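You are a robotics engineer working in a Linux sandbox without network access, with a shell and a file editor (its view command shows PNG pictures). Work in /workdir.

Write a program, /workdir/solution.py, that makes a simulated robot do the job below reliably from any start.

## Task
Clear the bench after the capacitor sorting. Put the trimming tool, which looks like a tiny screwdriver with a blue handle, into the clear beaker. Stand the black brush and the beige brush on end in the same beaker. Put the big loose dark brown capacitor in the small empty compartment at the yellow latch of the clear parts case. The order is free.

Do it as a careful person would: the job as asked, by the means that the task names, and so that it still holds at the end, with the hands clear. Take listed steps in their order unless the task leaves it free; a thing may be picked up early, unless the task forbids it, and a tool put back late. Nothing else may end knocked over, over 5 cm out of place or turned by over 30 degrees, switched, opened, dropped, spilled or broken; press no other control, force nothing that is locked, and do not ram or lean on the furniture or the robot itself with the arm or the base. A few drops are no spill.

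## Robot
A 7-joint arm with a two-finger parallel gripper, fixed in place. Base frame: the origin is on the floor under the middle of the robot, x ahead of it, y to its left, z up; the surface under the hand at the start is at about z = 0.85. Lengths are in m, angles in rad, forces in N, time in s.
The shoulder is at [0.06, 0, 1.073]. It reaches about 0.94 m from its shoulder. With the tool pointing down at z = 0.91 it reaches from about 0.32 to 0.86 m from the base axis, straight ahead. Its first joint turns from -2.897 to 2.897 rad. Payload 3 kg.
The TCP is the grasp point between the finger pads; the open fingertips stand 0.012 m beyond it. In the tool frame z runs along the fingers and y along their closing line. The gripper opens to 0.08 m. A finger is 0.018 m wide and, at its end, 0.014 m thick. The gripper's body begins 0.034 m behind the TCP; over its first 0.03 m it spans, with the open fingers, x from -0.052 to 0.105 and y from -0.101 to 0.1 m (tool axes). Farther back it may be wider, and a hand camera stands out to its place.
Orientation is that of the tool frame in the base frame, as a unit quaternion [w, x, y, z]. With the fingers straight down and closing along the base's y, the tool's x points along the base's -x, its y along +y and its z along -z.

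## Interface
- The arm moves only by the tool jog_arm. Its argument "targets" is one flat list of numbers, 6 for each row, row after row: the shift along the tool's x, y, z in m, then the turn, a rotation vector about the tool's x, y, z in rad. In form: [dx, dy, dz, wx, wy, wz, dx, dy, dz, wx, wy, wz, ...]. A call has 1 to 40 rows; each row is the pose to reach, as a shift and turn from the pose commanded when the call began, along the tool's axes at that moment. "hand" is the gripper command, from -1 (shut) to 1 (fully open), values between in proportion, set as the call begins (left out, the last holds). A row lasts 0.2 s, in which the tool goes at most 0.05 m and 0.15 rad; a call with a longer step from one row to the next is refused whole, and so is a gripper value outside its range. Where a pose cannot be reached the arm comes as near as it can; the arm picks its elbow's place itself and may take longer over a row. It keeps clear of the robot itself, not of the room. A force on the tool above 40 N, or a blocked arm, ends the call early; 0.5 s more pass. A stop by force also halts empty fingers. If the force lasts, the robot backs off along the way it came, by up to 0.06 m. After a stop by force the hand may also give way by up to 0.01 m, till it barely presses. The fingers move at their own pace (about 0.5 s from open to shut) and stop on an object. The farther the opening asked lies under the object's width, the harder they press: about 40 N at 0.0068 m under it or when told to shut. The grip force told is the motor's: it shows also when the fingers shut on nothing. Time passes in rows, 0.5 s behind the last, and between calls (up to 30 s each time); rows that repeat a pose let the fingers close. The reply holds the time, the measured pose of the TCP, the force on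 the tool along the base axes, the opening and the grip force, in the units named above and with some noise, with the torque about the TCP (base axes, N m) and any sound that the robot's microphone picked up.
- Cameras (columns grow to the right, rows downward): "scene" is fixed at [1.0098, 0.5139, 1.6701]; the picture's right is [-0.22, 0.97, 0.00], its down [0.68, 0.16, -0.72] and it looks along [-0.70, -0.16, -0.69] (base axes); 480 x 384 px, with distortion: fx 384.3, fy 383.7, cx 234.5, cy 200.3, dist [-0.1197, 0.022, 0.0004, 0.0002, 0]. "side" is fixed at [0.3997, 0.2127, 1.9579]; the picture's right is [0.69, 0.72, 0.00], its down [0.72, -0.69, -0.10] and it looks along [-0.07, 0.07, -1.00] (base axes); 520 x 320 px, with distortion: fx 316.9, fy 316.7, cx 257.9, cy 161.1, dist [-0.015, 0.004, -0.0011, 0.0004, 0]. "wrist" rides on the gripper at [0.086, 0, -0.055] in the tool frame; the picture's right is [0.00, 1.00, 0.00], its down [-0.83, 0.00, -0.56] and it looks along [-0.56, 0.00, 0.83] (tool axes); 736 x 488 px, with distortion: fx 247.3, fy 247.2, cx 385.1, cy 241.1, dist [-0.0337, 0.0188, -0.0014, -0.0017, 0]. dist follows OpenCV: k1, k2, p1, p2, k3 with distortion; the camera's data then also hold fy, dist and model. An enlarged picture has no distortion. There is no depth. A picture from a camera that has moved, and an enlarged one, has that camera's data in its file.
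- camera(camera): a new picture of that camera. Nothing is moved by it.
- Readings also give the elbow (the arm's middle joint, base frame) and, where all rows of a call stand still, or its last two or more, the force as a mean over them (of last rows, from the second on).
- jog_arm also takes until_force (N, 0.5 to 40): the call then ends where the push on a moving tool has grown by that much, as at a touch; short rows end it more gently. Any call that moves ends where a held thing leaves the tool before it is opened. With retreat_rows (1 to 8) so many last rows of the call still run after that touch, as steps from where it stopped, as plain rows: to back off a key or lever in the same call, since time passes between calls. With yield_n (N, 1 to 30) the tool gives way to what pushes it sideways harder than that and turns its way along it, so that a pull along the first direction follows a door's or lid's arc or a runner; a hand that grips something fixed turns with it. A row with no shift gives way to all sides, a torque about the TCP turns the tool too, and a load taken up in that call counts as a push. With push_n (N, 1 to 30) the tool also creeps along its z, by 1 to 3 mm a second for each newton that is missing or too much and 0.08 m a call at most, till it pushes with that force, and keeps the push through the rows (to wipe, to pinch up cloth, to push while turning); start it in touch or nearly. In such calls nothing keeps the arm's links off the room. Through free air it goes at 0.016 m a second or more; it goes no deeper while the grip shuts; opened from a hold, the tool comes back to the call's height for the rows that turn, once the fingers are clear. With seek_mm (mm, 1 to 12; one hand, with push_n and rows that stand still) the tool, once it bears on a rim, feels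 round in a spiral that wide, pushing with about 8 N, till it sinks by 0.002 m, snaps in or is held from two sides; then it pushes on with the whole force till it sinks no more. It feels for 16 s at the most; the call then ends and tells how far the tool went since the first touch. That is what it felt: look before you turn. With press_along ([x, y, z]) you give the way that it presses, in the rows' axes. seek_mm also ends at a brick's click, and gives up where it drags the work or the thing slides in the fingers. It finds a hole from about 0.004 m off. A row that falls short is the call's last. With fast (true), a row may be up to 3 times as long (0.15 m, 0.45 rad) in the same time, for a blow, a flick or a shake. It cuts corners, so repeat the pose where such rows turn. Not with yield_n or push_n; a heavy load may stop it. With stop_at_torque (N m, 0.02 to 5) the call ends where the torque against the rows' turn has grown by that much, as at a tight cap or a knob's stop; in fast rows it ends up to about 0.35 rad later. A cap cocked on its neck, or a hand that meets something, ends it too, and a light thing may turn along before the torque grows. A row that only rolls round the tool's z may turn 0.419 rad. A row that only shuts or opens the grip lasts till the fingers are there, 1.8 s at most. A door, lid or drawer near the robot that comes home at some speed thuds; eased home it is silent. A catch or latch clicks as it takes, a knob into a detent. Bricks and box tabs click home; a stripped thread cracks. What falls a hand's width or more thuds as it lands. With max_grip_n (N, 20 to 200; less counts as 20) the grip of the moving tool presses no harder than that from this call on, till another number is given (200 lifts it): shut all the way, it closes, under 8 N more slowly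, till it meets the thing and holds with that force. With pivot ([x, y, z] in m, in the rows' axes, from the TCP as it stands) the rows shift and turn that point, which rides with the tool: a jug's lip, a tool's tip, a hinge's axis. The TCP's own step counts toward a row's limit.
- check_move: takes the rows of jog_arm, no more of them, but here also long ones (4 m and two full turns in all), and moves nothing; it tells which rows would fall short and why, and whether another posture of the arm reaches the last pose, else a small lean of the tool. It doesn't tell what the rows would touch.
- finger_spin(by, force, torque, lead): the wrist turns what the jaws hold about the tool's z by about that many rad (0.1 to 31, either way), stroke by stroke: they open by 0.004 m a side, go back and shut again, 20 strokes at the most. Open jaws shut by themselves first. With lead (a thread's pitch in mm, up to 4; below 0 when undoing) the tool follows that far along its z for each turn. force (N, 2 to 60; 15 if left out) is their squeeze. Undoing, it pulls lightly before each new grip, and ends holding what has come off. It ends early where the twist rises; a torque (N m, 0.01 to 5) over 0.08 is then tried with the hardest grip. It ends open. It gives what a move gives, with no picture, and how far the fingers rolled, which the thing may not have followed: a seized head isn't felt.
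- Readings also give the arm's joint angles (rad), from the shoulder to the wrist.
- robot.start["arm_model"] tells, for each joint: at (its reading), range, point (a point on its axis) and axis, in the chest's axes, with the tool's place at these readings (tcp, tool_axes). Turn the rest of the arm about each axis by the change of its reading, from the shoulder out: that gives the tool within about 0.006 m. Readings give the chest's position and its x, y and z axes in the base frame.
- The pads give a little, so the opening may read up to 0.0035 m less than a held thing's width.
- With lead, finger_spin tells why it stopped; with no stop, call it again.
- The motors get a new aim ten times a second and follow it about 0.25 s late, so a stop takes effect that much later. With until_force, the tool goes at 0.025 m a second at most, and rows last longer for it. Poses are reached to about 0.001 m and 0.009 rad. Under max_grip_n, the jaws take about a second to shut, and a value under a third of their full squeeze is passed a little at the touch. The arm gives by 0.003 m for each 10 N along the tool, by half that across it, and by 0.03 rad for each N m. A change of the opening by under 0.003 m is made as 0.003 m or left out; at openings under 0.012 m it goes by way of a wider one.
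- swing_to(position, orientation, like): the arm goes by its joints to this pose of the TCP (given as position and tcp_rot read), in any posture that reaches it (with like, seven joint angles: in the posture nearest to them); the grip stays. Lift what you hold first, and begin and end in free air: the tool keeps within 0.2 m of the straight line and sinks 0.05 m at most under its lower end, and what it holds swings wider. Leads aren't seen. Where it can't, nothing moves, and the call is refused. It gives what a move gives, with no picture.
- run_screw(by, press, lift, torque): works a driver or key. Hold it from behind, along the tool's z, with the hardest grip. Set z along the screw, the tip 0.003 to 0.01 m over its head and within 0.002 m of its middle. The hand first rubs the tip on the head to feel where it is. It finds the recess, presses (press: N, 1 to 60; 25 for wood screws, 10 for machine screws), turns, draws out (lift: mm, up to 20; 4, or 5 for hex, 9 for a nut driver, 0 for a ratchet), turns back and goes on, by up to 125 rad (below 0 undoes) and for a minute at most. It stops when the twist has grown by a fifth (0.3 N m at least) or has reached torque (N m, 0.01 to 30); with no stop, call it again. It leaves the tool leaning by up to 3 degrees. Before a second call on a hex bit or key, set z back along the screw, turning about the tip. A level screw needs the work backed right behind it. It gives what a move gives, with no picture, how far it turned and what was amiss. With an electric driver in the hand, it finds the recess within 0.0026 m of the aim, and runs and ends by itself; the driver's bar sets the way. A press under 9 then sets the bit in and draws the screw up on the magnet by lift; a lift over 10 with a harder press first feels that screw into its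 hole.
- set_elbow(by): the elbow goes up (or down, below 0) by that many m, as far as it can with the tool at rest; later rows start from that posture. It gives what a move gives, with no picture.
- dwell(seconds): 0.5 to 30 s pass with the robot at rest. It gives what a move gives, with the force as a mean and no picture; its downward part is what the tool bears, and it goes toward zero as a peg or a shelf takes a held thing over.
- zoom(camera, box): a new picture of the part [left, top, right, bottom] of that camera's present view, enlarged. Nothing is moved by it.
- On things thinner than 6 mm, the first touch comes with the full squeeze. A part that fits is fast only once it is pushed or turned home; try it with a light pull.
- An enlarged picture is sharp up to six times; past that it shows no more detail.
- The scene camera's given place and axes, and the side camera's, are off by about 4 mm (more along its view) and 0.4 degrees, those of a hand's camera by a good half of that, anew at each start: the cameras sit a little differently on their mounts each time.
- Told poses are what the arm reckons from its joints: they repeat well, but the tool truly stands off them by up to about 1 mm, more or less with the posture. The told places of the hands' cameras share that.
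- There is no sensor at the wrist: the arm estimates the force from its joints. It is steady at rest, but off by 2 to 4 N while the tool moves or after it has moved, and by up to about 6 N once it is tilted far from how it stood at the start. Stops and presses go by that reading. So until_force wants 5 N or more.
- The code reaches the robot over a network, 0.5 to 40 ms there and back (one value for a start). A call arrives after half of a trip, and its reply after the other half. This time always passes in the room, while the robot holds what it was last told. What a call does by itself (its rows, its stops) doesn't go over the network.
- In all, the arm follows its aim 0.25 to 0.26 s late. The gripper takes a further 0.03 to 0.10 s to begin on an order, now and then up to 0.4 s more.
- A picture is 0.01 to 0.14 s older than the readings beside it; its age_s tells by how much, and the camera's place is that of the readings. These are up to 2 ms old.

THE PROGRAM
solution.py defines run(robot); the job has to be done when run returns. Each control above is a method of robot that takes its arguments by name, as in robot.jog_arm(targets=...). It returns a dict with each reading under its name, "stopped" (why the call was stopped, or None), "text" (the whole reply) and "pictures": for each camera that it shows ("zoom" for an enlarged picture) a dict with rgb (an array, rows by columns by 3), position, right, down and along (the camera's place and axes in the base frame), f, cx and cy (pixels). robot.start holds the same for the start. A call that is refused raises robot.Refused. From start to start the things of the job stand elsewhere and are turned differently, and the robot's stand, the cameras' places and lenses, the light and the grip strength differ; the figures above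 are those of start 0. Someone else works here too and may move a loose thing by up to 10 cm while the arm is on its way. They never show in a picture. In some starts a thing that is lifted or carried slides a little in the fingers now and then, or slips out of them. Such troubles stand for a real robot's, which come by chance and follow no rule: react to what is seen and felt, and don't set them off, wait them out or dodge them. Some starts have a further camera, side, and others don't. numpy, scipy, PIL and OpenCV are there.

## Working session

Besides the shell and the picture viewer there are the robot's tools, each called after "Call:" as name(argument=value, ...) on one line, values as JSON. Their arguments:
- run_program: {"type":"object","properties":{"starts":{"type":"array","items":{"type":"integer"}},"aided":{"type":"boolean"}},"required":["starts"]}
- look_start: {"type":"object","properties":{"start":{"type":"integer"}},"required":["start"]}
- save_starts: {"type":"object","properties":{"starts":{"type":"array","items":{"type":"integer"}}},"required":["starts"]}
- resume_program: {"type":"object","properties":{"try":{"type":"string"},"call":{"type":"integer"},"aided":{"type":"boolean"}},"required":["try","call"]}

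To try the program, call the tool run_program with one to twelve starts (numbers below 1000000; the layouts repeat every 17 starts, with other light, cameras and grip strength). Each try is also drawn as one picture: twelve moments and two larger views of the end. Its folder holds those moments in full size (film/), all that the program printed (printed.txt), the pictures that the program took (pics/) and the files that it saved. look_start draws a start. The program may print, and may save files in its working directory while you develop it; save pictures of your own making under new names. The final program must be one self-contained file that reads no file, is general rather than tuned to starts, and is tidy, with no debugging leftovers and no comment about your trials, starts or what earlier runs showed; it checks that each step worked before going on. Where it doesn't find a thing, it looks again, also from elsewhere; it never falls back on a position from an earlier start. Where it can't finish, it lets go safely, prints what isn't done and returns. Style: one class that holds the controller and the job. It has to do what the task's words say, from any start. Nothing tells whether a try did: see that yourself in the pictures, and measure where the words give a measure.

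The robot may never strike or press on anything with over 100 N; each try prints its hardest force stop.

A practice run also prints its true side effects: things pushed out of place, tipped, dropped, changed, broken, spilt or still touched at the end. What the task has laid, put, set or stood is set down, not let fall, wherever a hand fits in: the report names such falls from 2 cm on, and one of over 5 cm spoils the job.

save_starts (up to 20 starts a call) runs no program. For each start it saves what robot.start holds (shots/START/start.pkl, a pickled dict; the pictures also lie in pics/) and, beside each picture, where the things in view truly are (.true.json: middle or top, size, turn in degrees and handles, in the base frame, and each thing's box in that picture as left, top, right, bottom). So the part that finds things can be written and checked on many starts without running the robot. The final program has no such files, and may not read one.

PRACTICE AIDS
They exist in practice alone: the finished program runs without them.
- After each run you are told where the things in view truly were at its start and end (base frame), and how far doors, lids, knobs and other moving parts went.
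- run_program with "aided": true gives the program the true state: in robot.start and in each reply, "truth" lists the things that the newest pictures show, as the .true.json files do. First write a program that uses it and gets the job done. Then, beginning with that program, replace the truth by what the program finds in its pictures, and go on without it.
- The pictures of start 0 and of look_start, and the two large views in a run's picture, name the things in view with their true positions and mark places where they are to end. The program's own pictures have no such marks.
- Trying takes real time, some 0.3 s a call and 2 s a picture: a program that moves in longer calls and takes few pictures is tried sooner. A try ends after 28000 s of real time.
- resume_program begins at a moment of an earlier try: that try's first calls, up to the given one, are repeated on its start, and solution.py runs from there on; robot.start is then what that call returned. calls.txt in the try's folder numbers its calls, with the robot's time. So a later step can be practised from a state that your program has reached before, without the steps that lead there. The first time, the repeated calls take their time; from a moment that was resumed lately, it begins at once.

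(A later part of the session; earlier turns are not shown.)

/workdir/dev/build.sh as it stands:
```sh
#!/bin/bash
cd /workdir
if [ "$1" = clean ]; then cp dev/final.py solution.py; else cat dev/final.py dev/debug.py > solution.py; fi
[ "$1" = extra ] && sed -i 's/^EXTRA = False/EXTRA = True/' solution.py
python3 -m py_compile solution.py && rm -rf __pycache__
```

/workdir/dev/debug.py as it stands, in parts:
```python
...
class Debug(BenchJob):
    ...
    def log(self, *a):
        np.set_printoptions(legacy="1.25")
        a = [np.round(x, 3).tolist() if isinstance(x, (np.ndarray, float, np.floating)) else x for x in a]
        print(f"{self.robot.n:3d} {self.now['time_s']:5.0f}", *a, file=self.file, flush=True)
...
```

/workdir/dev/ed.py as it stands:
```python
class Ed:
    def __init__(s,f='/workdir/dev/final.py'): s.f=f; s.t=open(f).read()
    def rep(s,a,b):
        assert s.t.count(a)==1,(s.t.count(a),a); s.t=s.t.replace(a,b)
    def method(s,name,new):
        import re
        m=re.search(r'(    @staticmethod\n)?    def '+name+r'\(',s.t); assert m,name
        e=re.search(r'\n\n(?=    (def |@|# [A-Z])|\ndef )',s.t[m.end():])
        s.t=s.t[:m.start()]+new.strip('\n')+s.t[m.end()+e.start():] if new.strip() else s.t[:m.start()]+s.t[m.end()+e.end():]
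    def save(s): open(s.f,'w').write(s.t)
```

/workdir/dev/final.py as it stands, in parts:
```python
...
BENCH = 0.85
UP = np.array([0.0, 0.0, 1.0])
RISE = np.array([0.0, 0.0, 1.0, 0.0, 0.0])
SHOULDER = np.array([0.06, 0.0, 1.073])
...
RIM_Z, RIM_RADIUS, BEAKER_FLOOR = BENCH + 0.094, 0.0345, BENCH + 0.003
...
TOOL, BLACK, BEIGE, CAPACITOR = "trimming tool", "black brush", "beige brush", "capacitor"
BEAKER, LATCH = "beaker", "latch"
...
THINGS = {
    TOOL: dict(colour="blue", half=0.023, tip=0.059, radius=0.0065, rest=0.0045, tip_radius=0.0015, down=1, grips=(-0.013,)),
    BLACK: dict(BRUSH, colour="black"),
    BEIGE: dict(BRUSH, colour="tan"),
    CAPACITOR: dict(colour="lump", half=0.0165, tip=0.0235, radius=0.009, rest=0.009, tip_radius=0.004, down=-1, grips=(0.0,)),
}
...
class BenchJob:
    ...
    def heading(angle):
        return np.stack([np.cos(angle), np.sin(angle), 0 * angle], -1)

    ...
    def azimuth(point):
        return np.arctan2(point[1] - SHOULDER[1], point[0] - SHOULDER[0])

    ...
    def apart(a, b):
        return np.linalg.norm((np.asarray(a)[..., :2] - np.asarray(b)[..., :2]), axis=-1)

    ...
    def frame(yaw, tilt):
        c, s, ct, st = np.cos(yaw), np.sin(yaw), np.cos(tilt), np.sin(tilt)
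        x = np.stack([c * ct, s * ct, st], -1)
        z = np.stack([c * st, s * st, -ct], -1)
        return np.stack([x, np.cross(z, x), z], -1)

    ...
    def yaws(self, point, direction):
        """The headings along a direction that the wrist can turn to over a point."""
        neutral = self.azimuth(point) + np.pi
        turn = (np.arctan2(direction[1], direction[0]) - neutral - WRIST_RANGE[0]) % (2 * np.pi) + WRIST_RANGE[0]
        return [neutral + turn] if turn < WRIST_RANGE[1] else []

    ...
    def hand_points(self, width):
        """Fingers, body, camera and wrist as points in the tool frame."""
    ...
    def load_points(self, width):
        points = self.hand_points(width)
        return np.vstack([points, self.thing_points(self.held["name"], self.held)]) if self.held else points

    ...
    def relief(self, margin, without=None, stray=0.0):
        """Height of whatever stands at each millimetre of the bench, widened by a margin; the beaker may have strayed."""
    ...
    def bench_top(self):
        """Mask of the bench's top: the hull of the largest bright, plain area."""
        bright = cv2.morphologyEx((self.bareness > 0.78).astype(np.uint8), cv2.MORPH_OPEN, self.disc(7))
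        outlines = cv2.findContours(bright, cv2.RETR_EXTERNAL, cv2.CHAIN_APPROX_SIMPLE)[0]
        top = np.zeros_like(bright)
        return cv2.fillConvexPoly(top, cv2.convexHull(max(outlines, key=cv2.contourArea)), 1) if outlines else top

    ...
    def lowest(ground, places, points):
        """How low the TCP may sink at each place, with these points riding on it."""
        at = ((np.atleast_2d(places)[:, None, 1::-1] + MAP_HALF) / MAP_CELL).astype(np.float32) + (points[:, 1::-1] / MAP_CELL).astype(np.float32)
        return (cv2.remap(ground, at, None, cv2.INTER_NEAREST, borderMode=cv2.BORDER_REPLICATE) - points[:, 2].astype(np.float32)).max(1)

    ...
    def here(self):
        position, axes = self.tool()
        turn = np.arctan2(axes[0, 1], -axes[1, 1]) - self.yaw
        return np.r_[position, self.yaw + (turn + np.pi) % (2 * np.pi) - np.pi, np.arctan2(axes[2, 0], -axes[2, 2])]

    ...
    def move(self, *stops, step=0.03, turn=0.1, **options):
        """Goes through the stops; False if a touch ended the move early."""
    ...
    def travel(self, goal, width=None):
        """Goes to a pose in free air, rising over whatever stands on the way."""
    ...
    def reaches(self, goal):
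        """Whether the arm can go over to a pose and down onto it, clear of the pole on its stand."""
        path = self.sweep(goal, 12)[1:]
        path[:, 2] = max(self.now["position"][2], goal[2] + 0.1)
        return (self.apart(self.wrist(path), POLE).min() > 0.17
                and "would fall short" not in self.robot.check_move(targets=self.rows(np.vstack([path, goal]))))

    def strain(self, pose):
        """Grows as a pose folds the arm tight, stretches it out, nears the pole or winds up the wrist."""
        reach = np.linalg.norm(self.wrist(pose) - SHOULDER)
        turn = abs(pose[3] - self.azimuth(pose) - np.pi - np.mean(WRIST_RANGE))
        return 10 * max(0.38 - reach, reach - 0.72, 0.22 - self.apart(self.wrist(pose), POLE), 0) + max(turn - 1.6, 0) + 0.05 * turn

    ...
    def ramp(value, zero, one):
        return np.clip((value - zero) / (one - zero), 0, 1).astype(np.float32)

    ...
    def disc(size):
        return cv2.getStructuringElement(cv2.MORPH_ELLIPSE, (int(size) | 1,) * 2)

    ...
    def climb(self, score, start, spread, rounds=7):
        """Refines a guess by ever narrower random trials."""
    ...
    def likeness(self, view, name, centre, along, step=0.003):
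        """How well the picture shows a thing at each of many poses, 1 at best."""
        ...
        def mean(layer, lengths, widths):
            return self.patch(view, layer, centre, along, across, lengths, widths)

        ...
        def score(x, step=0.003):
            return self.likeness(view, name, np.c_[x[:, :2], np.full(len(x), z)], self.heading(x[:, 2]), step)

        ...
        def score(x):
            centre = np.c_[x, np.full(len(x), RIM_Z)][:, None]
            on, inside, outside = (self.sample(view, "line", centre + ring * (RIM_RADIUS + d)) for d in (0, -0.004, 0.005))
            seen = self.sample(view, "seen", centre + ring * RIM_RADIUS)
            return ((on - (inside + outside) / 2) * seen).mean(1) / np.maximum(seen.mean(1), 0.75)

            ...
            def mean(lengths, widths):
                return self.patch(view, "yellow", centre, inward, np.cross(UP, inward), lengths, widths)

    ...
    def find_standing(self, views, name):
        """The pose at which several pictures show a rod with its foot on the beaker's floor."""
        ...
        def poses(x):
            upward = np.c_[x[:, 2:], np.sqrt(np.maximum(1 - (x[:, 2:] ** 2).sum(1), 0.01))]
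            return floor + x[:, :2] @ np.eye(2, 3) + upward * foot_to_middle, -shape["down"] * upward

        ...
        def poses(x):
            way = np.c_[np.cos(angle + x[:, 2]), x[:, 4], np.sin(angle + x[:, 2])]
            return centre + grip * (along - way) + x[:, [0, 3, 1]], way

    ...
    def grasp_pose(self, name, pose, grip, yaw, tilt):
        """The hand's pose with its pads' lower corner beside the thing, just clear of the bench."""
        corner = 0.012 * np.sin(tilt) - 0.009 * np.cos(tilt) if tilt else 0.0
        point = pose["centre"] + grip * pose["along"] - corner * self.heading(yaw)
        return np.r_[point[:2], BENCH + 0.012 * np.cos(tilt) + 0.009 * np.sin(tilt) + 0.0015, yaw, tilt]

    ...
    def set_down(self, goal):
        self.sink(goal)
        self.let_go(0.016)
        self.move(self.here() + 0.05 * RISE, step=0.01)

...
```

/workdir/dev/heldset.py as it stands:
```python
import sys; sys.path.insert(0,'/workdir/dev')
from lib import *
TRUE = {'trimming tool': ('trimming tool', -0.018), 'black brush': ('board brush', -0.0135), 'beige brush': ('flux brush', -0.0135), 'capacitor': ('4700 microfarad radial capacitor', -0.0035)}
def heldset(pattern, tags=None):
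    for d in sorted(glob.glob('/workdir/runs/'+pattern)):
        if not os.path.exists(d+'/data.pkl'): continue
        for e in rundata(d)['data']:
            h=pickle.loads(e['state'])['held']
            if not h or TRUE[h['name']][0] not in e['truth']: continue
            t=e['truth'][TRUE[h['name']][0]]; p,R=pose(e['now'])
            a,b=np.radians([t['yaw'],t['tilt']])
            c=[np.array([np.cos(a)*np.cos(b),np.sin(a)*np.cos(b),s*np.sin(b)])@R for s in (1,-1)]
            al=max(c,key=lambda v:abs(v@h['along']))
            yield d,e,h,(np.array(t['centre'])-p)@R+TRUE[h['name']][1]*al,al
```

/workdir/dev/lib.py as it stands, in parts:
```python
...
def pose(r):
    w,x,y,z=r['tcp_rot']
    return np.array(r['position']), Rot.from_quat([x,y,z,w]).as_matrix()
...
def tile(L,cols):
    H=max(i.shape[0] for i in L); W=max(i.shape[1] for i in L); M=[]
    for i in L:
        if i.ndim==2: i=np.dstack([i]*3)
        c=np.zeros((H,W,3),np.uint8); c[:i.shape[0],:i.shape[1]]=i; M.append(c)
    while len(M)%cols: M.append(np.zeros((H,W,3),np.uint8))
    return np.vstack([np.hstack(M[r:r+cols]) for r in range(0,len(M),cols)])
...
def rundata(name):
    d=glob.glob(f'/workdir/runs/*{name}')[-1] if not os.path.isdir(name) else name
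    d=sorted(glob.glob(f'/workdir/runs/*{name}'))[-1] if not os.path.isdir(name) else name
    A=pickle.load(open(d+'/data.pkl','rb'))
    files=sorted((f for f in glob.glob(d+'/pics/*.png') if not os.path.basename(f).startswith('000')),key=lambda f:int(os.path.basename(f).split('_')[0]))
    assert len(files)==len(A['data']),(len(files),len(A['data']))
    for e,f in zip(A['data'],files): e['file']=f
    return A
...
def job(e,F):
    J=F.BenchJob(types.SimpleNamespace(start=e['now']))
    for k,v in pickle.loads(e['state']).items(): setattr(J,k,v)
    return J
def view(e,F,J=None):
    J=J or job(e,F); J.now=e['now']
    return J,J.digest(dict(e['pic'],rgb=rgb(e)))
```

View /tmp/a.png

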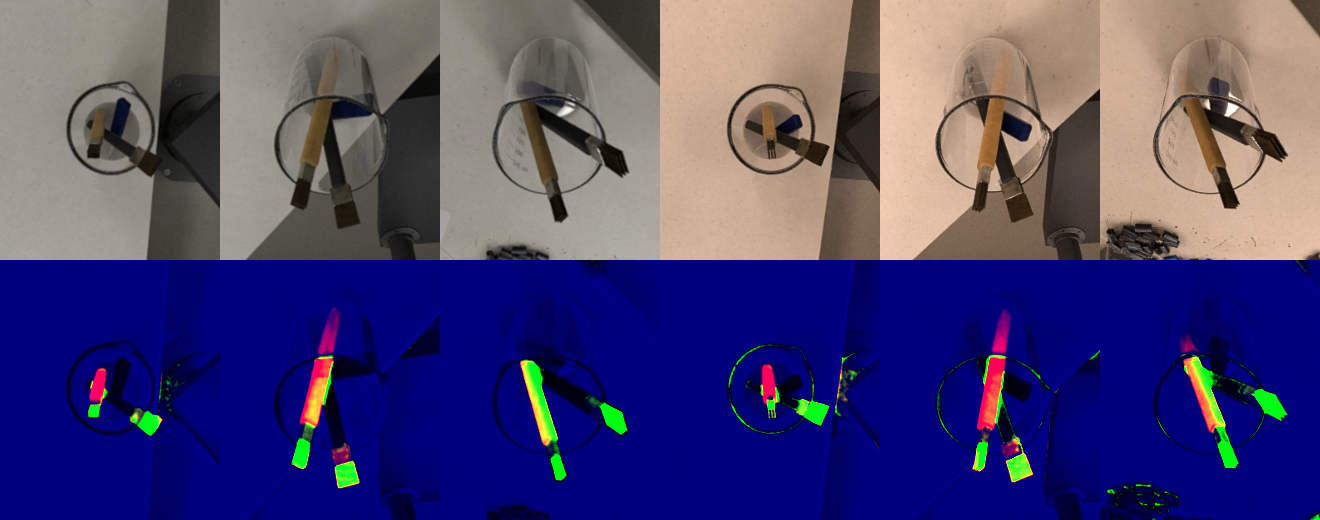

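```bash
cd /workdir && cat > dev/standset.py <<'E'
import sys,time; sys.path.insert(0,'/workdir/dev')
from lib import *
import final as F
from final import *
from heldset import TRUE
def standset(pat,limit=5):
    for d in sorted(glob.glob('/workdir/runs/'+pat)):
        D=rundata(d)['data']; ns={int(l.split()[0]) for l in open(d+'/log.txt') if ' standing ' in l or ' absent ' in l}
        for i in [k for k,e in enumerate(D) if e['n'] in ns][:limit]:
            V=[]
            for e in D[i-2:i+1]:
                J,v=view(e,F); V.append(v)
            T={}
            for e in D[i-2:i+1]: T.update(e['truth'])
            yield d,D[i]['n'],J,V,T
if __name__=='__main__':
    R={}
    for pat in sys.argv[1:]:
      for d,n,J,V,T in standset(pat):
        for name in (TOOL,BLACK,BEIGE):
            t0=time.time(); p=J.find_standing(V,name); t0=time.time()-t0
            t=T.get(TRUE[name][0]); there=bool(t and J.apart(t['centre'],J.known[BEAKER]['centre'])<0.04)
            err=np.linalg.norm(p['centre']-TRUE[name][1]*p['along']-t['centre'])*1e3 if there else 0
            R.setdefault((name,there),[]).append((p['fit'],err,t0))
            if there and name!=TOOL and (p['fit']<0.4 or err>5): print(d[-11:],n,name,round(p['fit'],2),round(err),[round(float(J.likeness(v,name,p['centre'][None],p['along'][None])[0]),2) for v in V])
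    np.set_printoptions(suppress=True)
    for k,A in sorted(R.items()): print(k,len(A),np.percentile(A,[0,10,50,90,100],axis=0).round(2).T.tolist())
E
time python3 dev/standset.py '009*'
```

```text
009_start36 107 beige brush 0.4 2 [0.49, 0.53, 0.18]
009_start37 118 beige brush 0.08 23 [0.25, -0.02, -0.01]
009_start37 149 beige brush 0.07 20 [0.2, -0.0, 0.02]
009_start38 113 beige brush 0.31 3 [0.54, 0.46, -0.06]
009_start39 166 beige brush 0.3 4 [0.56, 0.58, -0.25]
009_start45 111 beige brush 0.38 2 [0.72, 0.46, -0.03]
009_start46 92 beige brush 0.35 4 [0.39, 0.59, 0.08]
009_start47 131 black brush 0.35 2 [0.58, 0.22, 0.26]
009_start47 131 beige brush 0.11 2 [0.06, 0.55, -0.26]
('beige brush', False) 37 [[-0.25, -0.22, -0.04, -0.0, 0.0], [0.0, 0.0, 0.0, 0.0, 0.0], [0.36, 0.38, 0.44, 0.49, 0.52]]
('beige brush', True) 12 [[0.07, 0.08, 0.37, 0.56, 0.62], [0.89, 1.04, 2.04, 18.43, 22.72], [0.38, 0.4, 0.43, 0.49, 0.5]]
('black brush', False) 18 [[-0.13, -0.13, -0.11, -0.09, -0.08], [0.0, 0.0, 0.0, 0.0, 0.0], [0.36, 0.37, 0.42, 0.48, 0.52]]
('black brush', True) 31 [[0.35, 0.44, 0.62, 0.67, 0.73], [1.27, 1.41, 1.83, 2.9, 2.97], [0.37, 0.39, 0.44, 0.49, 0.5]]
('trimming tool', False) 2 [[0.0, 0.0, 0.0, 0.0, 0.0], [0.0, 0.0, 0.0, 0.0, 0.0], [0.26, 0.27, 0.29, 0.32, 0.32]]
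('trimming tool', True) 47 [[0.18, 0.19, 0.34, 0.56, 0.64], [1.82, 2.87, 4.68, 12.51, 21.98], [0.22, 0.24, 0.27, 0.3, 0.33]]
real	1m5.535s
user	1m6.137s
sys	0m0.758s
```

```bash
cd /workdir && cat > /tmp/e.py <<'E'
import sys; sys.path.insert(0,'dev')
from ed import Ed
e=Ed()
e.rep("""    def likeness(self, view, name, centre, along, step=0.003):
        \"\"\"How well the picture shows a thing at each of many poses, 1 at best.\"\"\"
        shape = THINGS[name]
        half, radius, colour = shape["half"], shape["radius"], shape["colour"]
""","""    def likeness(self, view, name, centre, along, step=0.003, colour=None):
        \"\"\"How well the picture shows a thing at each of many poses, 1 at best.\"\"\"
        shape = THINGS[name]
        half, radius, colour = shape["half"], shape["radius"], colour or shape["colour"]
""")
e.rep("""            brown=dark * ramp(warm, 0.1, 0.3),
""","""            brown=dark * ramp(warm, 0.1, 0.3),
            warm=ramp(warm, 0.1, 0.28),
""")
e.rep("""            return np.mean([self.likeness(view, name, *poses(x), step) for view in views], 0) - 30 * outside""",
"""            return np.mean([self.likeness(view, name, *poses(x), step, "warm" if name == BEIGE else None) for view in views], 0) - 30 * outside""")
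e.rep("""        starts = trials[np.argsort(-score(trials, 0.015))[:3]]""","""        starts = trials[np.argsort(-score(trials, 0.015))[:5]]""")
e.save()
E
python3 /tmp/e.py; sed -i "s/p\['along'\]\[None\])\[0\]/p['along'][None],0.003,'warm' if name==BEIGE else None)[0]/" dev/standset.py; time python3 dev/standset.py '009*' '008*' '007*'
```

```text
009_start37 118 beige brush 0.1 18 [0.08, 0.01, 0.22]
009_start37 149 beige brush 0.1 20 [0.23, 0.04, 0.03]
009_start46 92 beige brush 0.25 14 [0.15, 0.08, 0.54]
009_start47 131 black brush 0.35 2 [0.58, 0.22, 0.26]
008_start29 92 black brush 0.39 1 [0.36, 0.36, 0.46]
007_start34 139 black brush 0.34 2 [0.31, 0.17, 0.53]
('beige brush', False) 57 [[-0.25, -0.24, -0.19, 0.02, 0.12], [0.0, 0.0, 0.0, 0.0, 0.0], [0.55, 0.56, 0.58, 0.71, 0.73]]
('beige brush', True) 23 [[0.1, 0.29, 0.57, 0.71, 0.82], [0.8, 0.98, 1.71, 12.03, 19.71], [0.55, 0.56, 0.58, 0.73, 0.81]]
('black brush', False) 32 [[-0.14, -0.13, -0.11, -0.05, 0.09], [0.0, 0.0, 0.0, 0.0, 0.0], [0.55, 0.56, 0.58, 0.7, 0.7]]
('black brush', True) 48 [[0.34, 0.44, 0.62, 0.71, 0.74], [0.92, 1.3, 1.8, 2.63, 2.96], [0.54, 0.57, 0.58, 0.72, 0.78]]
('trimming tool', False) 4 [[0.0, 0.0, 0.0, 0.0, 0.0], [0.0, 0.0, 0.0, 0.0, 0.0], [0.33, 0.33, 0.35, 0.39, 0.4]]
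('trimming tool', True) 76 [[0.12, 0.2, 0.38, 0.58, 0.69], [1.82, 2.99, 5.09, 16.1, 22.97], [0.33, 0.35, 0.36, 0.43, 0.45]]
real	2m24.133s
user	2m24.977s
sys	0m1.143s
```

```bash
cd /workdir && cat > dev/relief.py <<'E'
import sys; sys.path.insert(0,'/workdir/dev')
from lib import *
import final as F
from final import *
L=[]
for a in sys.argv[1:]:
    r,n=a.split(':'); A=rundata(r); e=[e for e in A['data'] if e['n']==int(n)][0]
    J=job(e,F); J.bareness=A['bareness']
    g=J.relief(0.002)[1100-300:1100+950,1100-400:1100+950]
    im=cv2.applyColorMap(np.clip((g-BENCH)/0.16*255,0,255).astype(np.uint8),cv2.COLORMAP_TURBO)[:,:,::-1]
    top=cv2.resize(J.bench_top(),(2201,2201),interpolation=0)[800:2050,700:2050]; b=cv2.resize(np.clip(J.bareness,0,1),(2201,2201),interpolation=0)[800:2050,700:2050]
    im=(im*0.6+b[...,None]*50+top[...,None]*50).astype(np.uint8)
    L.append(cv2.resize(im[::-1,::-1],None,fx=0.55,fy=0.55,interpolation=cv2.INTER_AREA))
save('/tmp/a.png',tile(L,2))
E
python3 dev/relief.py 009_start40:83 009_start47:162
```

```text
(no output)
```

View /tmp/a.png

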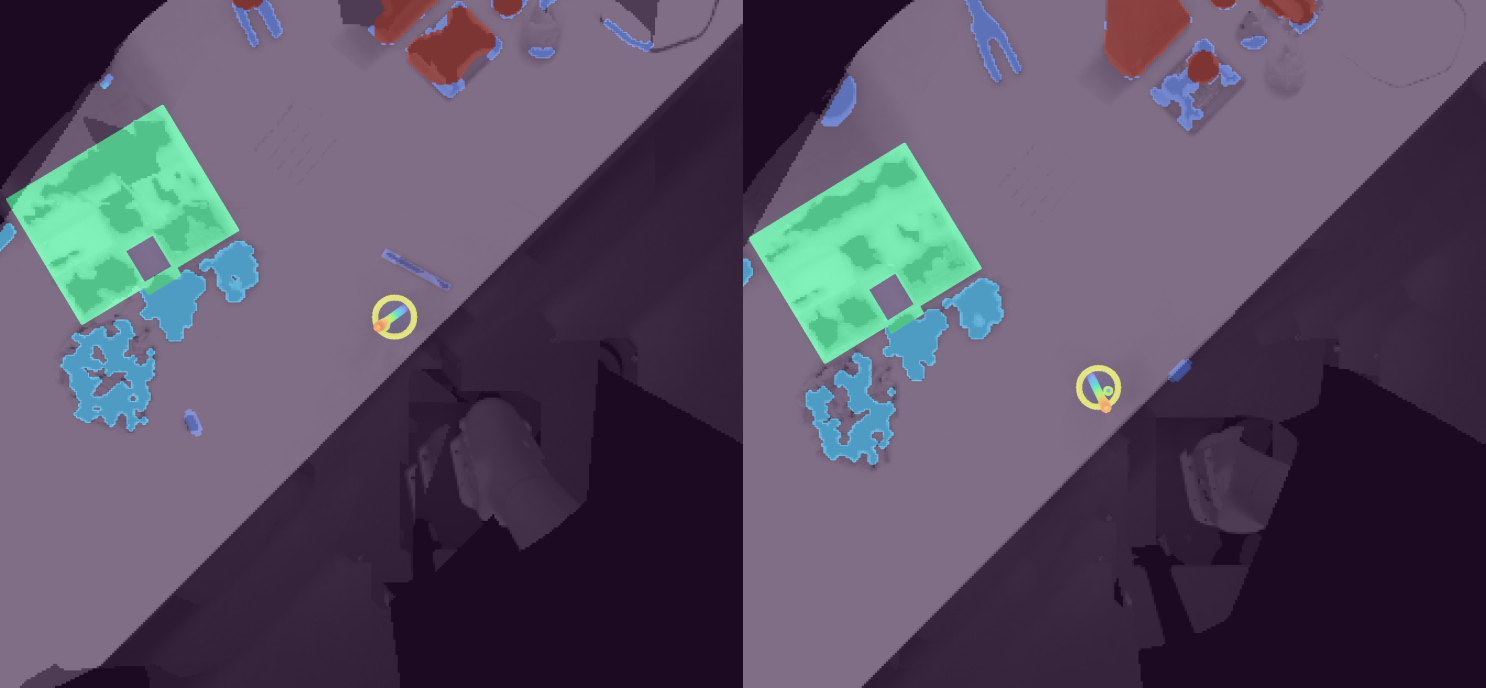

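```bash
cd /workdir && cat > /tmp/e.py <<'E'
import sys; sys.path.insert(0,'dev')
from ed import Ed
e=Ed()
e.rep("""        feet, tops = (self.heading(self.rng.uniform(0, 7, 5000))[:, :2] * 0.029 * self.rng.uniform(0, 1, (5000, 1)) ** power for power in (0.4, 0.1))
""","""        feet, tops = self.heading(self.rng.uniform(0, 2 * np.pi, (2, 16000)))[..., :2] * 0.03 * self.rng.uniform(0, 1, (2, 16000, 1)) ** 0.4
""")
e.rep("""        starts = trials[np.argsort(-score(trials, 0.015))[:5]]
        x, fit = max((self.climb(score, start, [0.004, 0.004, 0.05, 0.05]) for start in starts), key=lambda result: result[1])""",
"""        starts = trials[np.argsort(-score(trials, 0.02))[:4]]
        x, fit = max((self.climb(score, start, [0.004, 0.004, 0.05, 0.05]) for start in starts), key=lambda result: result[1])""")
e.rep("        def score(x, step=0.004):\n            outside","        def score(x, step=0.006):\n            outside")
e.rep("""        top = self.bench_cells[self.bench_top() > 0]
""","""        top = self.bench_cells[cv2.erode(self.bench_top(), self.disc(7)) > 0]
""")
e.rep("""(self.apart(top, pose["centre"]) < 0.01).any()""","""(self.apart(top, pose["centre"]) < 0.004).any()""")
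e.save()
E
python3 /tmp/e.py; (python3 dev/standset.py '009*' > /tmp/s1.txt &) ; cat > /tmp/mc.py <<'E'
import sys,types,itertools; sys.path.insert(0,'dev')
import numpy as np, final as F
from final import *
J=BenchJob(types.SimpleNamespace(start={'position':[0.1,0.4,1.2],'joint angles':[0]*7}))
rng=np.random.default_rng(0)
b=np.array([0.4,0.25,RIM_Z]); J.known={BEAKER:dict(centre=b)}
J.stowed={BLACK:dict(centre=np.array([0.4,0.25,0.9]),along=np.array([0.4,0,0.916]))}
g=J.relief(0.002); HP={}
def hp(w):
    w=round(w,3)
    if w not in HP: HP[w]=J.hand_points(w)
    return HP[w]
for name in (BEIGE,TOOL,CAPACITOR):
  sh=THINGS[name]; R=[]
  while len(R)<400:
    c=b+J.heading(rng.uniform(0,6.3))*rng.uniform(0.04,0.13); a=J.heading(rng.uniform(0,6.3)); pose=dict(centre=c,along=a)
    gap=J.apart(c+np.linspace(-sh['half'],sh['tip'],30)[:,None]*a,b).min()-0.036-sh['radius']
    if gap<0.002: continue
    def ok(tilts,skews):
        for grip,way,tilt,skew in itertools.product(sh['half']*np.array([0] if name==CAPACITOR else [0,0.85,-0.85]),(1,-1),tilts,skews):
            for yaw in J.yaws(c,way*J.heading(np.arctan2(a[1],a[0])+skew)):
                goal=J.grasp_pose(name,pose,grip,yaw,tilt); w=(2*sh['radius']+0.018*abs(np.sin(skew)))/np.cos(skew)+0.01
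                if J.lowest(g,goal,hp(w)@J.frame(yaw,tilt).T)[0]<goal[2]: return True
        return False
    R.append([gap,ok((0,0.4),(0,)),ok((0,0.4,-0.4,0.7),(0,)),ok((0,0.4,-0.4,0.7),(0,0.3,-0.3)),ok((0,0.4,-0.4,0.7),(0,0.3,-0.3,0.6,-0.6))])
  R=np.array(R)
  for lo,hi in((0,0.015),(0.015,0.03),(0.03,0.05),(0.05,0.09)):
    m=(R[:,0]>=lo)&(R[:,0]<hi); print(name,lo,hi,m.sum(),R[m,1:].mean(0).round(2))
E
python3 /tmp/mc.py; sleep 45; cat /tmp/s1.txt
```

```text
beige brush 0 0.015 90 [0.68 0.88 0.98 0.99]
beige brush 0.015 0.03 108 [0.82 0.98 1.   1.  ]
beige brush 0.03 0.05 119 [0.93 0.99 1.   1.  ]
beige brush 0.05 0.09 83 [0.88 0.96 1.   1.  ]
trimming tool 0 0.015 95 [0.28 0.68 0.76 0.84]
trimming tool 0.015 0.03 101 [0.57 0.79 0.91 0.96]
trimming tool 0.03 0.05 110 [0.73 0.87 0.99 1.  ]
trimming tool 0.05 0.09 94 [0.57 0.81 1.   1.  ]
capacitor 0 0.015 80 [0.   0.25 0.39 0.52]
capacitor 0.015 0.03 62 [0.05 0.55 0.61 0.66]
capacitor 0.03 0.05 124 [0.46 0.74 0.9  0.98]
capacitor 0.05 0.09 134 [0.51 0.67 0.96 1.  ]
```

```bash
cd /workdir && sleep 20; cat /tmp/s1.txt; cat > /tmp/e.py <<'E'
import sys; sys.path.insert(0,'dev')
from ed import Ed
e=Ed()
e.rep('''# down: which way the end lies that goes in first; grips: where the fingers may take hold.
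BRUSH = dict(half=0.0525, tip=0.0795, radius=0.005, rest=0.005, tip_radius=0.007, down=-1, grips=(0.0445, 0.038))
THINGS = {
    TOOL: dict(colour="blue", half=0.023, tip=0.059, radius=0.0065, rest=0.0045, tip_radius=0.0015, down=1, grips=(-0.013,)),
''','''# down: which way the end lies that goes in first; grips: where the fingers take hold to put it away.
BRUSH = dict(half=0.0525, tip=0.0795, radius=0.005, rest=0.005, tip_radius=0.007, down=-1, grips=(0.0445, 0.038))
THINGS = {
    TOOL: dict(colour="blue", half=0.023, tip=0.059, radius=0.0065, rest=0.0045, tip_radius=0.0015, down=1, grips=(-0.013,)),
''')
e.rep("tip_radius=0.004, down=-1, grips=(0.0,)),","tip_radius=0.004),")
e.method("sink",'''
    def sink(self, goal):
        """Lowers the hand by feel; returns how far above the goal it ended. A touch counts if it comes again."""
        for _ in range(4):
            height = self.now["position"][2]
            if height < goal[2] + 0.015 or self.move(goal + 0.01 * RISE, step=0.005, until_force=6):
                self.move(goal, step=0.002, until_force=6)
            short = self.now["position"][2] - goal[2]
            if short < 0.002 or self.now["position"][2] > height - 0.006:
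                break
        return short
''')
e.method("grasp_pose",'''
    def grasp_pose(self, pose, grip, yaw, tilt):
        """The hand's pose with its pads' lowest corner beside the thing, just clear of the bench."""
        corner = 0.012 * np.sin(tilt) - 0.009 * np.cos(tilt) * np.sign(tilt)
        point = pose["centre"] + grip * pose["along"] - corner * self.heading(yaw)
        return np.r_[point[:2], BENCH + 0.012 * np.cos(tilt) + 0.009 * abs(np.sin(tilt)) + 0.0015, yaw, tilt]
''')
e.method("grasps",'''
    def grasps(self, name, pose, ground, final):
        """The grasps that the surroundings leave room for, the best first: to put a thing away, or else to move it."""
        shape = THINGS[name]
        if not final:
            grips = (0.0,) if name == CAPACITOR else shape["half"] * np.array([0, 0.4, -0.4, 0.85, -0.85])
            ways, tilts, skews = (1, -1), (0.0, 0.4, -0.4, 0.7), (0.0, 0.3, -0.3, 0.6, -0.6)
        elif name == CAPACITOR:
            grips, ways, tilts, skews = (0.0,), (1, -1), (0.0,), (0.0,)
        else:
            grips, ways, tilts, skews = shape["grips"], (shape["down"],), (0.7, 0.56, 0.42), (0.0,)
        found = []
        for grip, way, tilt, skew, play in itertools.product(grips, ways, tilts, skews, (0.02, 0.01)):
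            for yaw in self.yaws(pose["centre"], way * (pose["along"] + np.tan(skew) * np.cross(UP, pose["along"]))):
                goal = self.grasp_pose(pose, grip, yaw, tilt)
                cost = self.strain(goal) + 2 * abs(tilt - tilts[0]) + 6 * abs(skew) + 50 * (0.02 - play) + 30 * abs(grip - grips[0])
                found.append(dict(goal=goal, grip=grip, width=2 * shape["radius"] + play + 0.025 * abs(skew), cost=cost))
        for grasp in sorted(found, key=lambda grasp: grasp["cost"]):
            goal = grasp["goal"]
            if (grasp["cost"] < 2 or not final) and self.lowest(ground, goal, self.hand_points(grasp["width"]) @ self.frame(*goal[3:]).T)[0] < goal[2]:
                yield grasp
''')
e.method("choose_grasp",'''
    def choose_grasp(self, name, final):
        for margin in (0.006, 0.002):
            for grasp in itertools.islice(self.grasps(name, self.known[name], self.relief(margin, name), final), 12):
                if self.reaches(grasp["goal"]):
                    return grasp
        return None
''')
e.rep("""        grasp = None if name == CAPACITOR or to_move_it else self.choose_grasp(name, True)
        ready = name == CAPACITOR or grasp is not None
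""","""        grasp = None if to_move_it else self.choose_grasp(name, True)
        final = grasp is not None
""")
e.rep("        return ready\n","        return final\n")
e.rep("""goal = self.grasp_pose(name, pose, grasp["grip"]""","""goal = self.grasp_pose(pose, grasp["grip"]""")
e.rep("""        self.held = dict(name=name, origin=goal, centre=(pose["centre"] - position) @ axes * [1, 0, 1], along=pose["along"] @ axes * [1, 0, 1])
""","""        pinched, along = np.array([pose["centre"] + grasp["grip"] * pose["along"] - position, pose["along"]]) @ axes * [1, 0, 1]
        along /= np.linalg.norm(along)
        self.held = dict(name=name, origin=goal, centre=pinched - grasp["grip"] * along, along=along)
""")
e.method("free_places",'''
    def free_places(self):
        """Poses that lay the held thing on a free part of the bench, each with the grasp that takes it from there."""
        name, along = self.held["name"], self.held["along"]
        ground = self.relief(0.015)
        tilt = float(np.clip(np.arctan(along[2] / along[0]), -0.4, 0.7))
        room = cv2.distanceTransform(self.bench_top() & (self.bareness > 0.5), cv2.DIST_L2, 3)[::8, ::8]
        cells = self.bench_cells[::8, ::8]
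        costs = self.apart(cells, self.here()) + np.abs(self.apart(cells, SHOULDER) - 0.5) - 0.012 * np.minimum(room, 20) + 9 * (room < 8)
        points = self.load_points(self.now["width"] + 0.02)
        for place, turn in itertools.product(cells.reshape(-1, 3)[np.argsort(costs.ravel())[:60]], (1.3, -1.0, 0.6, 1.9)):
            pose = dict(centre=place, along=self.heading(self.azimuth(place) + np.pi + turn) * THINGS[name].get("down", 1))
            grasp = next(self.grasps(name, pose, ground, True), None)
            for yaw in self.yaws(place, pose["along"] * np.sign(along[0])):
                axes = self.frame(yaw, tilt)
                goal = np.r_[(place - axes @ self.held["centre"])[:2], BENCH - (points @ axes[2]).min() + 0.0005, yaw, tilt]
                if grasp and grasp["cost"] < 0.7 and self.lowest(ground, goal, points @ axes.T)[0] < goal[2]:
                    yield goal, grasp["goal"]
''')
e.method("lay_down",'''
    def lay_down(self):
        """Lays the held thing where it is easy to take again, or else where it came from."""
        places = (goal for goal, grasp in itertools.islice(self.free_places(), 16) if self.reaches(goal) and self.reaches(grasp))
        goal = next(places, self.held["origin"])
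        self.travel(goal + 0.02 * RISE)
        self.set_down(goal)
''')
e.rep("it cannot be taken by its end","it cannot be taken the right way")
e.save()
E
python3 /tmp/e.py; dev/build.sh
```

```text
009_start47 131 black brush 0.34 2 [0.58, 0.23, 0.25]
('beige brush', False) 37 [[-0.24, -0.22, -0.01, 0.02, 0.13], [0.0, 0.0, 0.0, 0.0, 0.0], [0.49, 0.51, 0.54, 0.55, 0.57]]
('beige brush', True) 12 [[0.41, 0.46, 0.53, 0.64, 0.66], [0.65, 0.72, 1.48, 2.17, 2.94], [0.5, 0.5, 0.53, 0.54, 0.56]]
('black brush', False) 18 [[-0.13, -0.12, -0.09, -0.07, -0.06], [0.0, 0.0, 0.0, 0.0, 0.0], [0.5, 0.51, 0.54, 0.55, 0.57]]
('black brush', True) 31 [[0.34, 0.44, 0.62, 0.67, 0.74], [1.13, 1.37, 1.82, 2.87, 2.95], [0.5, 0.51, 0.53, 0.55, 0.57]]
('trimming tool', False) 2 [[0.0, 0.0, 0.0, 0.0, 0.0], [0.0, 0.0, 0.0, 0.0, 0.0], [0.36, 0.36, 0.37, 0.38, 0.38]]
('trimming tool', True) 47 [[0.17, 0.22, 0.38, 0.56, 0.63], [3.1, 3.67, 6.56, 19.46, 25.44], [0.34, 0.35, 0.36, 0.38, 0.39]]
```

Call:
run_program(starts=[37,39,40,42,44,47], aided=true)

```text
start 37: the program ran to its end; ended at 191 s after 127 calls; force stops 0; side effects: none; picture: runs/010_start37/film.png
truly, at the start (base frame, m): trimming tool middle [-0.03, 0.576, 0.854], turned 166.0 degrees; lab beaker middle [0.24, 0.274, 0.897], turned 118.0 degrees; board brush middle [0.097, 0.442, 0.855], turned -180.0 degrees; flux brush middle [0.32, 0.352, 0.855], turned -25.0 degrees; 4700 microfarad radial capacitor middle [0.073, 0.664, 0.859], turned -64.0 degrees; empty latch compartment top [0.374, 0.713, 0.852], turned -60.0 degrees; stock sheet middle [0.587, 0.402, 0.85], its own corners [[0.405, 0.416, 0.851], [0.634, 0.227, 0.85], [0.768, 0.389, 0.851], [0.539, 0.578, 0.85]], 100% lying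 open; 680 microfarad radial capacitor middle [0.389, 0.516, 0.856], turned -105.0 degrees; 680 microfarad radial capacitor middle [0.353, 0.527, 0.859], turned 139.0 degrees; 680 microfarad radial capacitor middle [0.36, 0.537, 0.86], turned 141.0 degrees; 680 microfarad radial capacitor middle [0.324, 0.521, 0.856], turned 166.0 degrees; 680 microfarad radial capacitor middle [0.381, 0.53, 0.856], turned -97.0 degrees; 680 microfarad radial capacitor middle [0.404, 0.54, 0.856], turned -73.0 degrees; 680 microfarad radial capacitor middle [0.355, 0.551, 0.86], turned 173.0 degrees; 680 microfarad radial capacitor middle [0.324, 0.541, 0.858], turned 143.0 degrees; 680 microfarad radial capacitor middle [0.337, 0.548, 0.856], turned 142.0 degrees
truly, at the end (base frame, m): trimming tool middle [0.233, 0.272, 0.884], turned 126.0 degrees; lab beaker middle [0.24, 0.274, 0.897], turned 118.0 degrees; board brush middle [0.235, 0.269, 0.915], turned -135.0 degrees; flux brush middle [0.252, 0.283, 0.916], turned -33.0 degrees; 4700 microfarad radial capacitor middle [0.371, 0.716, 0.861], turned -58.0 degrees; empty latch compartment top [0.374, 0.713, 0.852], turned -60.0 degrees; case latch middle [0.334, 0.689, 0.907], slid to 0.0 (shut 0.012, open 0.0); 22 microfarad axial capacitor middle [0.315, 0.763, 0.874], turned -42.0 degrees; 47 microfarad 25 volt radial capacitor middle [0.329, 0.74, 0.864], turned -47.0 degrees; film capacitor middle [0.283, 0.681, 0.861], turned 168.0 degrees; 470 microfarad 25 volt radial capacitor middle [0.317, 0.759, 0.866], turned -131.0 degrees; bead capacitor middle [0.342, 0.745, 0.864], turned -12.0 degrees; film capacitor middle [0.313, 0.662, 0.861], turned -135.0 degrees; film capacitor middle [0.307, 0.705, 0.854], turned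 131.0 degrees; 22 microfarad radial capacitor middle [0.349, 0.762, 0.869], turned 12.0 degrees; film capacitor middle [0.331, 0.684, 0.855], turned 121.0 degrees
truly, parts that move: fan switch slides from 0 (shut) to 14 (open) mm: 0 at the start, 0 to 0 on the way, 0 at the end; alcohol pump dish slides from 0 (shut) to 7 (open) mm: -0 at the start, -0 to -0 on the way, -0 at the end; case latch slides from 12 (shut) to 0 (open) mm: 0 at the start, 0 to 0 on the way, 0 at the end
The bench is cleared.

start 39: the program ran to its end; ended at 505 s after 312 calls; force stops 0; side effects: none; picture: runs/010_start39/film.png
truly, at the start (base frame, m): trimming tool middle [0.15, 0.525, 0.854], turned 150.0 degrees; lab beaker middle [0.335, 0.27, 0.897], turned -152.0 degrees; board brush middle [0.232, 0.43, 0.855], turned -148.0 degrees; flux brush middle [0.487, 0.29, 0.855], turned 24.0 degrees; 4700 microfarad radial capacitor middle [0.135, 0.624, 0.859], turned 78.0 degrees; empty latch compartment top [0.445, 0.713, 0.852], turned -60.0 degrees
truly, at the end (base frame, m): trimming tool middle [0.322, 0.281, 0.894], turned -40.0 degrees; lab beaker middle [0.335, 0.269, 0.897], turned -152.0 degrees; board brush middle [0.327, 0.277, 0.918], turned 133.0 degrees; flux brush middle [0.328, 0.258, 0.916], turned -170.0 degrees; 4700 microfarad radial capacitor middle [0.439, 0.721, 0.861], turned 118.0 degrees; empty latch compartment top [0.445, 0.713, 0.852], turned -60.0 degrees; 680 microfarad radial capacitor middle [0.395, 0.521, 0.856], turned 166.0 degrees; 680 microfarad radial capacitor middle [0.424, 0.527, 0.859], turned 139.0 degrees; 680 microfarad radial capacitor middle [0.395, 0.541, 0.858], turned 143.0 degrees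; 680 microfarad radial capacitor middle [0.43, 0.537, 0.86], turned 141.0 degrees; 680 microfarad radial capacitor middle [0.382, 0.538, 0.856], turned -50.0 degrees; 680 microfarad radial capacitor middle [0.408, 0.548, 0.856], turned 142.0 degrees; 680 microfarad radial capacitor middle [0.46, 0.516, 0.856], turned -105.0 degrees; 680 microfarad radial capacitor middle [0.388, 0.555, 0.856], turned -37.0 degrees; 680 microfarad radial capacitor middle [0.426, 0.551, 0.86], turned 173.0 degrees; 680 microfarad radial capacitor middle [0.452, 0.53, 0.856], turned -97.0 degrees
truly, parts that move: alcohol pump dish slides from 0 (shut) to 7 (open) mm: -0 at the start, -0 to -0 on the way, -0 at the end; case latch slides from 12 (shut) to 0 (open) mm: 0 at the start, 0 to 0 on the way, 0 at the end; fan switch slides from 0 (shut) to 14 (open) mm: 0 at the start, 0 to 0 on the way, 0 at the end
Put away trimming tool: the trimming tool is nowhere to be seen
Put away trimming tool: the trimming tool is nowhere to be seen
Put away trimming tool: the trimming tool is nowhere to be seen
Put away trimming tool: the trimming tool is nowhere to be seen
Put away trimming tool: the trimming tool is nowhere to be seen
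Not put away: trimming tool

start 40: the program ran to its end; ended at 234 s after 150 calls; force stops 0; side effects: none; picture: runs/010_start40/film.png
truly, at the start (base frame, m): trimming tool middle [0.276, 0.415, 0.854], turned -160.0 degrees; lab beaker middle [0.375, 0.234, 0.897], turned -128.0 degrees; board brush middle [0.095, 0.456, 0.855], turned -50.0 degrees; flux brush middle [0.46, 0.188, 0.855], turned 61.0 degrees; 4700 microfarad radial capacitor middle [0.178, 0.601, 0.859], turned -160.0 degrees; empty latch compartment top [0.48, 0.677, 0.852], turned -60.0 degrees; 680 microfarad radial capacitor middle [0.459, 0.492, 0.859], turned 139.0 degrees; 680 microfarad radial capacitor middle [0.43, 0.485, 0.856], turned 166.0 degrees; 680 microfarad radial capacitor middle [0.466, 0.502, 0.86], turned 141.0 degrees; 680 microfarad radial capacitor middle [0.495, 0.48, 0.856], turned -105.0 degrees; 680 microfarad radial capacitor middle [0.43, 0.505, 0.858], turned 143.0 degrees; 680 microfarad radial capacitor middle [0.443, 0.513, 0.856], turned 142.0 degrees; stock sheet middle [0.693, 0.367, 0.85], its own corners [[0.511, 0.381, 0.851], [0.74, 0.192, 0.85], [0.874, 0.354, 0.851], [0.645, 0.543, 0.85]], 100% lying open; 680 microfarad radial capacitor middle [0.487, 0.495, 0.856], turned -97.0 degrees; 680 microfarad radial capacitor middle [0.461, 0.515, 0.86], turned 173.0 degrees; 680 microfarad radial capacitor middle [0.418, 0.502, 0.856], turned -50.0 degrees
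truly, at the end (base frame, m): trimming tool middle [0.36, 0.24, 0.894], turned -25.0 degrees; lab beaker middle [0.375, 0.234, 0.897], turned -128.0 degrees; board brush middle [0.371, 0.24, 0.914], turned 127.0 degrees; flux brush middle [0.361, 0.233, 0.919], turned 114.0 degrees; 4700 microfarad radial capacitor middle [0.476, 0.687, 0.861], turned 121.0 degrees; empty latch compartment top [0.48, 0.677, 0.852], turned -60.0 degrees; case latch middle [0.44, 0.654, 0.907], slid to 0.0 (shut 0.012, open 0.0); film capacitor middle [0.389, 0.646, 0.861], turned 168.0 degrees; 22 microfarad axial capacitor middle [0.421, 0.727, 0.874], turned -42.0 degrees; film capacitor middle [0.419, 0.627, 0.861], turned -135.0 degrees; 47 microfarad 25 volt radial capacitor middle [0.435, 0.704, 0.864], turned -47.0 degrees; film capacitor middle [0.413, 0.67, 0.854], turned 131.0 degrees; film capacitor middle [0.402, 0.655, 0.854], turned -48.0 degrees; 470 microfarad 25 volt radial capacitor middle [0.423, 0.723, 0.866], turned -131.0 degrees; film capacitor middle [0.399, 0.619, 0.861], turned -64.0 degrees; bead capacitor middle [0.448, 0.71, 0.864], turned -12.0 degrees
truly, parts that move: alcohol pump dish slides from 0 (shut) to 7 (open) mm: -0 at the start, -0 to -0 on the way, -0 at the end; case latch slides from 12 (shut) to 0 (open) mm: 0 at the start, 0 to 0 on the way, 0 at the end
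The bench is cleared.

start 42: the program ran to its end; ended at 243 s after 148 calls; force stops 0; side effects: none; picture: runs/010_start42/film.png
truly, at the start (base frame, m): trimming tool middle [0.063, 0.502, 0.854], turned 131.0 degrees; lab beaker middle [0.43, 0.387, 0.897], turned 130.0 degrees; board brush middle [0.233, 0.41, 0.855], turned 7.0 degrees; flux brush middle [0.419, 0.208, 0.855], turned -95.0 degrees; 4700 microfarad radial capacitor middle [0.075, 0.592, 0.859], turned -119.0 degrees; empty latch compartment top [0.445, 0.713, 0.852], turned -60.0 degrees; 680 microfarad radial capacitor middle [0.382, 0.538, 0.856], turned -50.0 degrees; 680 microfarad radial capacitor middle [0.388, 0.555, 0.856], turned -37.0 degrees; film capacitor middle [0.304, 0.666, 0.854], turned -91.0 degrees; case latch middle [0.404, 0.689, 0.907], slid to 0.0 (shut 0.012, open 0.0); 680 microfarad radial capacitor middle [0.394, 0.541, 0.858], turned 143.0 degrees; film capacitor middle [0.332, 0.647, 0.854], turned 42.0 degrees; 680 microfarad radial capacitor middle [0.394, 0.565, 0.856], turned -89.0 degrees; 680 microfarad radial capacitor middle [0.395, 0.521, 0.856], turned 166.0 degrees; film capacitor middle [0.363, 0.654, 0.861], turned -64.0 degrees; 680 microfarad radial capacitor middle [0.406, 0.565, 0.86], turned -89.0 degrees
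truly, at the end (base frame, m): trimming tool middle [0.431, 0.405, 0.894], turned -98.0 degrees; lab beaker middle [0.43, 0.387, 0.897], turned 130.0 degrees; board brush middle [0.42, 0.401, 0.917], turned 116.0 degrees; flux brush middle [0.421, 0.387, 0.915], turned 159.0 degrees; 4700 microfarad radial capacitor middle [0.443, 0.716, 0.861], turned -59.0 degrees; empty latch compartment top [0.445, 0.713, 0.852], turned -60.0 degrees; case latch middle [0.404, 0.689, 0.907], slid to 0.0 (shut 0.012, open 0.0); film capacitor middle [0.353, 0.682, 0.861], turned 168.0 degrees; film capacitor middle [0.384, 0.662, 0.861], turned -135.0 degrees; film capacitor middle [0.363, 0.654, 0.861], turned -64.0 degrees; film capacitor middle [0.367, 0.691, 0.854], turned -47.0 degrees; film capacitor middle [0.387, 0.67, 0.854], turned -149.0 degrees; film capacitor middle [0.348, 0.67, 0.854], turned 77.0 degrees; film capacitor middle [0.377, 0.705, 0.854], turned 131.0 degrees; film capacitor middle [0.384, 0.633, 0.861], turned -165.0 degrees; film capacitor middle [0.401, 0.684, 0.855], turned 121.0 degrees
truly, parts that move: case latch slides from 12 (shut) to 0 (open) mm: 0 at the start, 0 to 0 on the way, 0 at the end; alcohol pump dish slides from 0 (shut) to 7 (open) mm: -0 at the start, -0 to -0 on the way, -0 at the end; fan switch slides from 0 (shut) to 14 (open) mm: 0 at the start, 0 to 0 on the way, 0 at the end
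The bench is cleared.

start 44: the program ran to its end; ended at 232 s after 153 calls; force stops 0; side effects: none; picture: runs/010_start44/film.png
truly, at the start (base frame, m): trimming tool middle [0.1, 0.673, 0.854], turned -158.0 degrees; lab beaker middle [0.383, 0.184, 0.897], turned 114.0 degrees; board brush middle [0.255, 0.398, 0.855], turned 90.0 degrees; flux brush middle [0.614, 0.195, 0.855], turned 174.0 degrees; 4700 microfarad radial capacitor middle [0.071, 0.559, 0.859], turned -43.0 degrees; empty latch compartment top [0.445, 0.713, 0.852], turned -60.0 degrees; 680 microfarad radial capacitor middle [0.395, 0.521, 0.856], turned 166.0 degrees; 680 microfarad radial capacitor middle [0.395, 0.541, 0.858], turned 143.0 degrees; 680 microfarad radial capacitor middle [0.424, 0.527, 0.859], turned 139.0 degrees; 680 microfarad radial capacitor middle [0.382, 0.538, 0.856], turned -50.0 degrees; 680 microfarad radial capacitor middle [0.43, 0.537, 0.86], turned 141.0 degrees
truly, at the end (base frame, m): trimming tool middle [0.385, 0.19, 0.884], turned -8.0 degrees; lab beaker middle [0.383, 0.184, 0.897], turned 114.0 degrees; board brush middle [0.379, 0.19, 0.914], turned 132.0 degrees; flux brush middle [0.364, 0.182, 0.918], turned 119.0 degrees; 4700 microfarad radial capacitor middle [0.441, 0.719, 0.861], turned -58.0 degrees; empty latch compartment top [0.445, 0.713, 0.852], turned -60.0 degrees; case latch middle [0.405, 0.689, 0.907], slid to 0.0 (shut 0.012, open 0.0); film capacitor middle [0.354, 0.681, 0.861], turned 168.0 degrees; film capacitor middle [0.384, 0.662, 0.861], turned -135.0 degrees; film capacitor middle [0.363, 0.654, 0.861], turned -64.0 degrees; film capacitor middle [0.367, 0.691, 0.854], turned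 -48.0 degrees; film capacitor middle [0.388, 0.67, 0.854], turned -149.0 degrees; film capacitor middle [0.384, 0.633, 0.861], turned -165.0 degrees; film capacitor middle [0.348, 0.67, 0.854], turned 77.0 degrees; film capacitor middle [0.377, 0.705, 0.854], turned 131.0 degrees; film capacitor middle [0.402, 0.684, 0.855], turned 121.0 degrees
truly, parts that move: alcohol pump dish slides from 0 (shut) to 7 (open) mm: -0 at the start, -0 to -0 on the way, -0 at the end; case latch slides from 12 (shut) to 0 (open) mm: 0 at the start, 0 to 0 on the way, 0 at the end; fan switch slides from 0 (shut) to 14 (open) mm: 0 at the start, 0 to 0 on the way, 0 at the end
Put away black brush: the fingers did not close on it
The bench is cleared.

start 47: the program ran to its end; ended at 228 s after 137 calls; force stops 0; side effects: none; picture: runs/010_start47/film.png
truly, at the start (base frame, m): trimming tool middle [0.054, 0.538, 0.854], turned -161.0 degrees; lab beaker middle [0.244, 0.302, 0.897], turned 103.0 degrees; board brush middle [0.149, 0.548, 0.855], turned -138.0 degrees; flux brush middle [0.572, 0.176, 0.855], turned 175.0 degrees; 4700 microfarad radial capacitor middle [0.105, 0.626, 0.859], turned 57.0 degrees; empty latch compartment top [0.409, 0.677, 0.852], turned -60.0 degrees
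truly, at the end (base frame, m): trimming tool middle [0.226, 0.301, 0.894], turned -9.0 degrees; lab beaker middle [0.244, 0.302, 0.897], turned 103.0 degrees; board brush middle [0.233, 0.315, 0.917], turned 167.0 degrees; flux brush middle [0.241, 0.307, 0.917], turned 135.0 degrees; 4700 microfarad radial capacitor middle [0.405, 0.687, 0.861], turned 121.0 degrees; empty latch compartment top [0.409, 0.677, 0.852], turned -60.0 degrees; case latch middle [0.369, 0.654, 0.907], slid to 0.0 (shut 0.012, open 0.0); 22 microfarad axial capacitor middle [0.35, 0.727, 0.874], turned -42.0 degrees; 47 microfarad 25 volt radial capacitor middle [0.364, 0.704, 0.864], turned -47.0 degrees; 470 microfarad 25 volt radial capacitor middle [0.353, 0.723, 0.866], turned -131.0 degrees; bead capacitor middle [0.377, 0.71, 0.864], turned -12.0 degrees; film capacitor middle [0.318, 0.646, 0.861], turned 168.0 degrees; 22 microfarad radial capacitor middle [0.384, 0.727, 0.869], turned 12.0 degrees; film capacitor middle [0.342, 0.67, 0.854], turned 131.0 degrees; film capacitor middle [0.349, 0.627, 0.861], turned -135.0 degrees; 22 microfarad radial capacitor middle [0.362, 0.73, 0.866], turned -57.0 degrees
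truly, parts that move: alcohol pump dish slides from 0 (shut) to 7 (open) mm: -0 at the start, -0 to -0 on the way, -0 at the end; fan switch slides from 0 (shut) to 14 (open) mm: 0 at the start, 0 to 0 on the way, 0 at the end; case latch slides from 12 (shut) to 0 (open) mm: 0 at the start, 0 to 0 on the way, 0 at the end
Put away beige brush: it slipped from the fingers
The bench is cleared.
```

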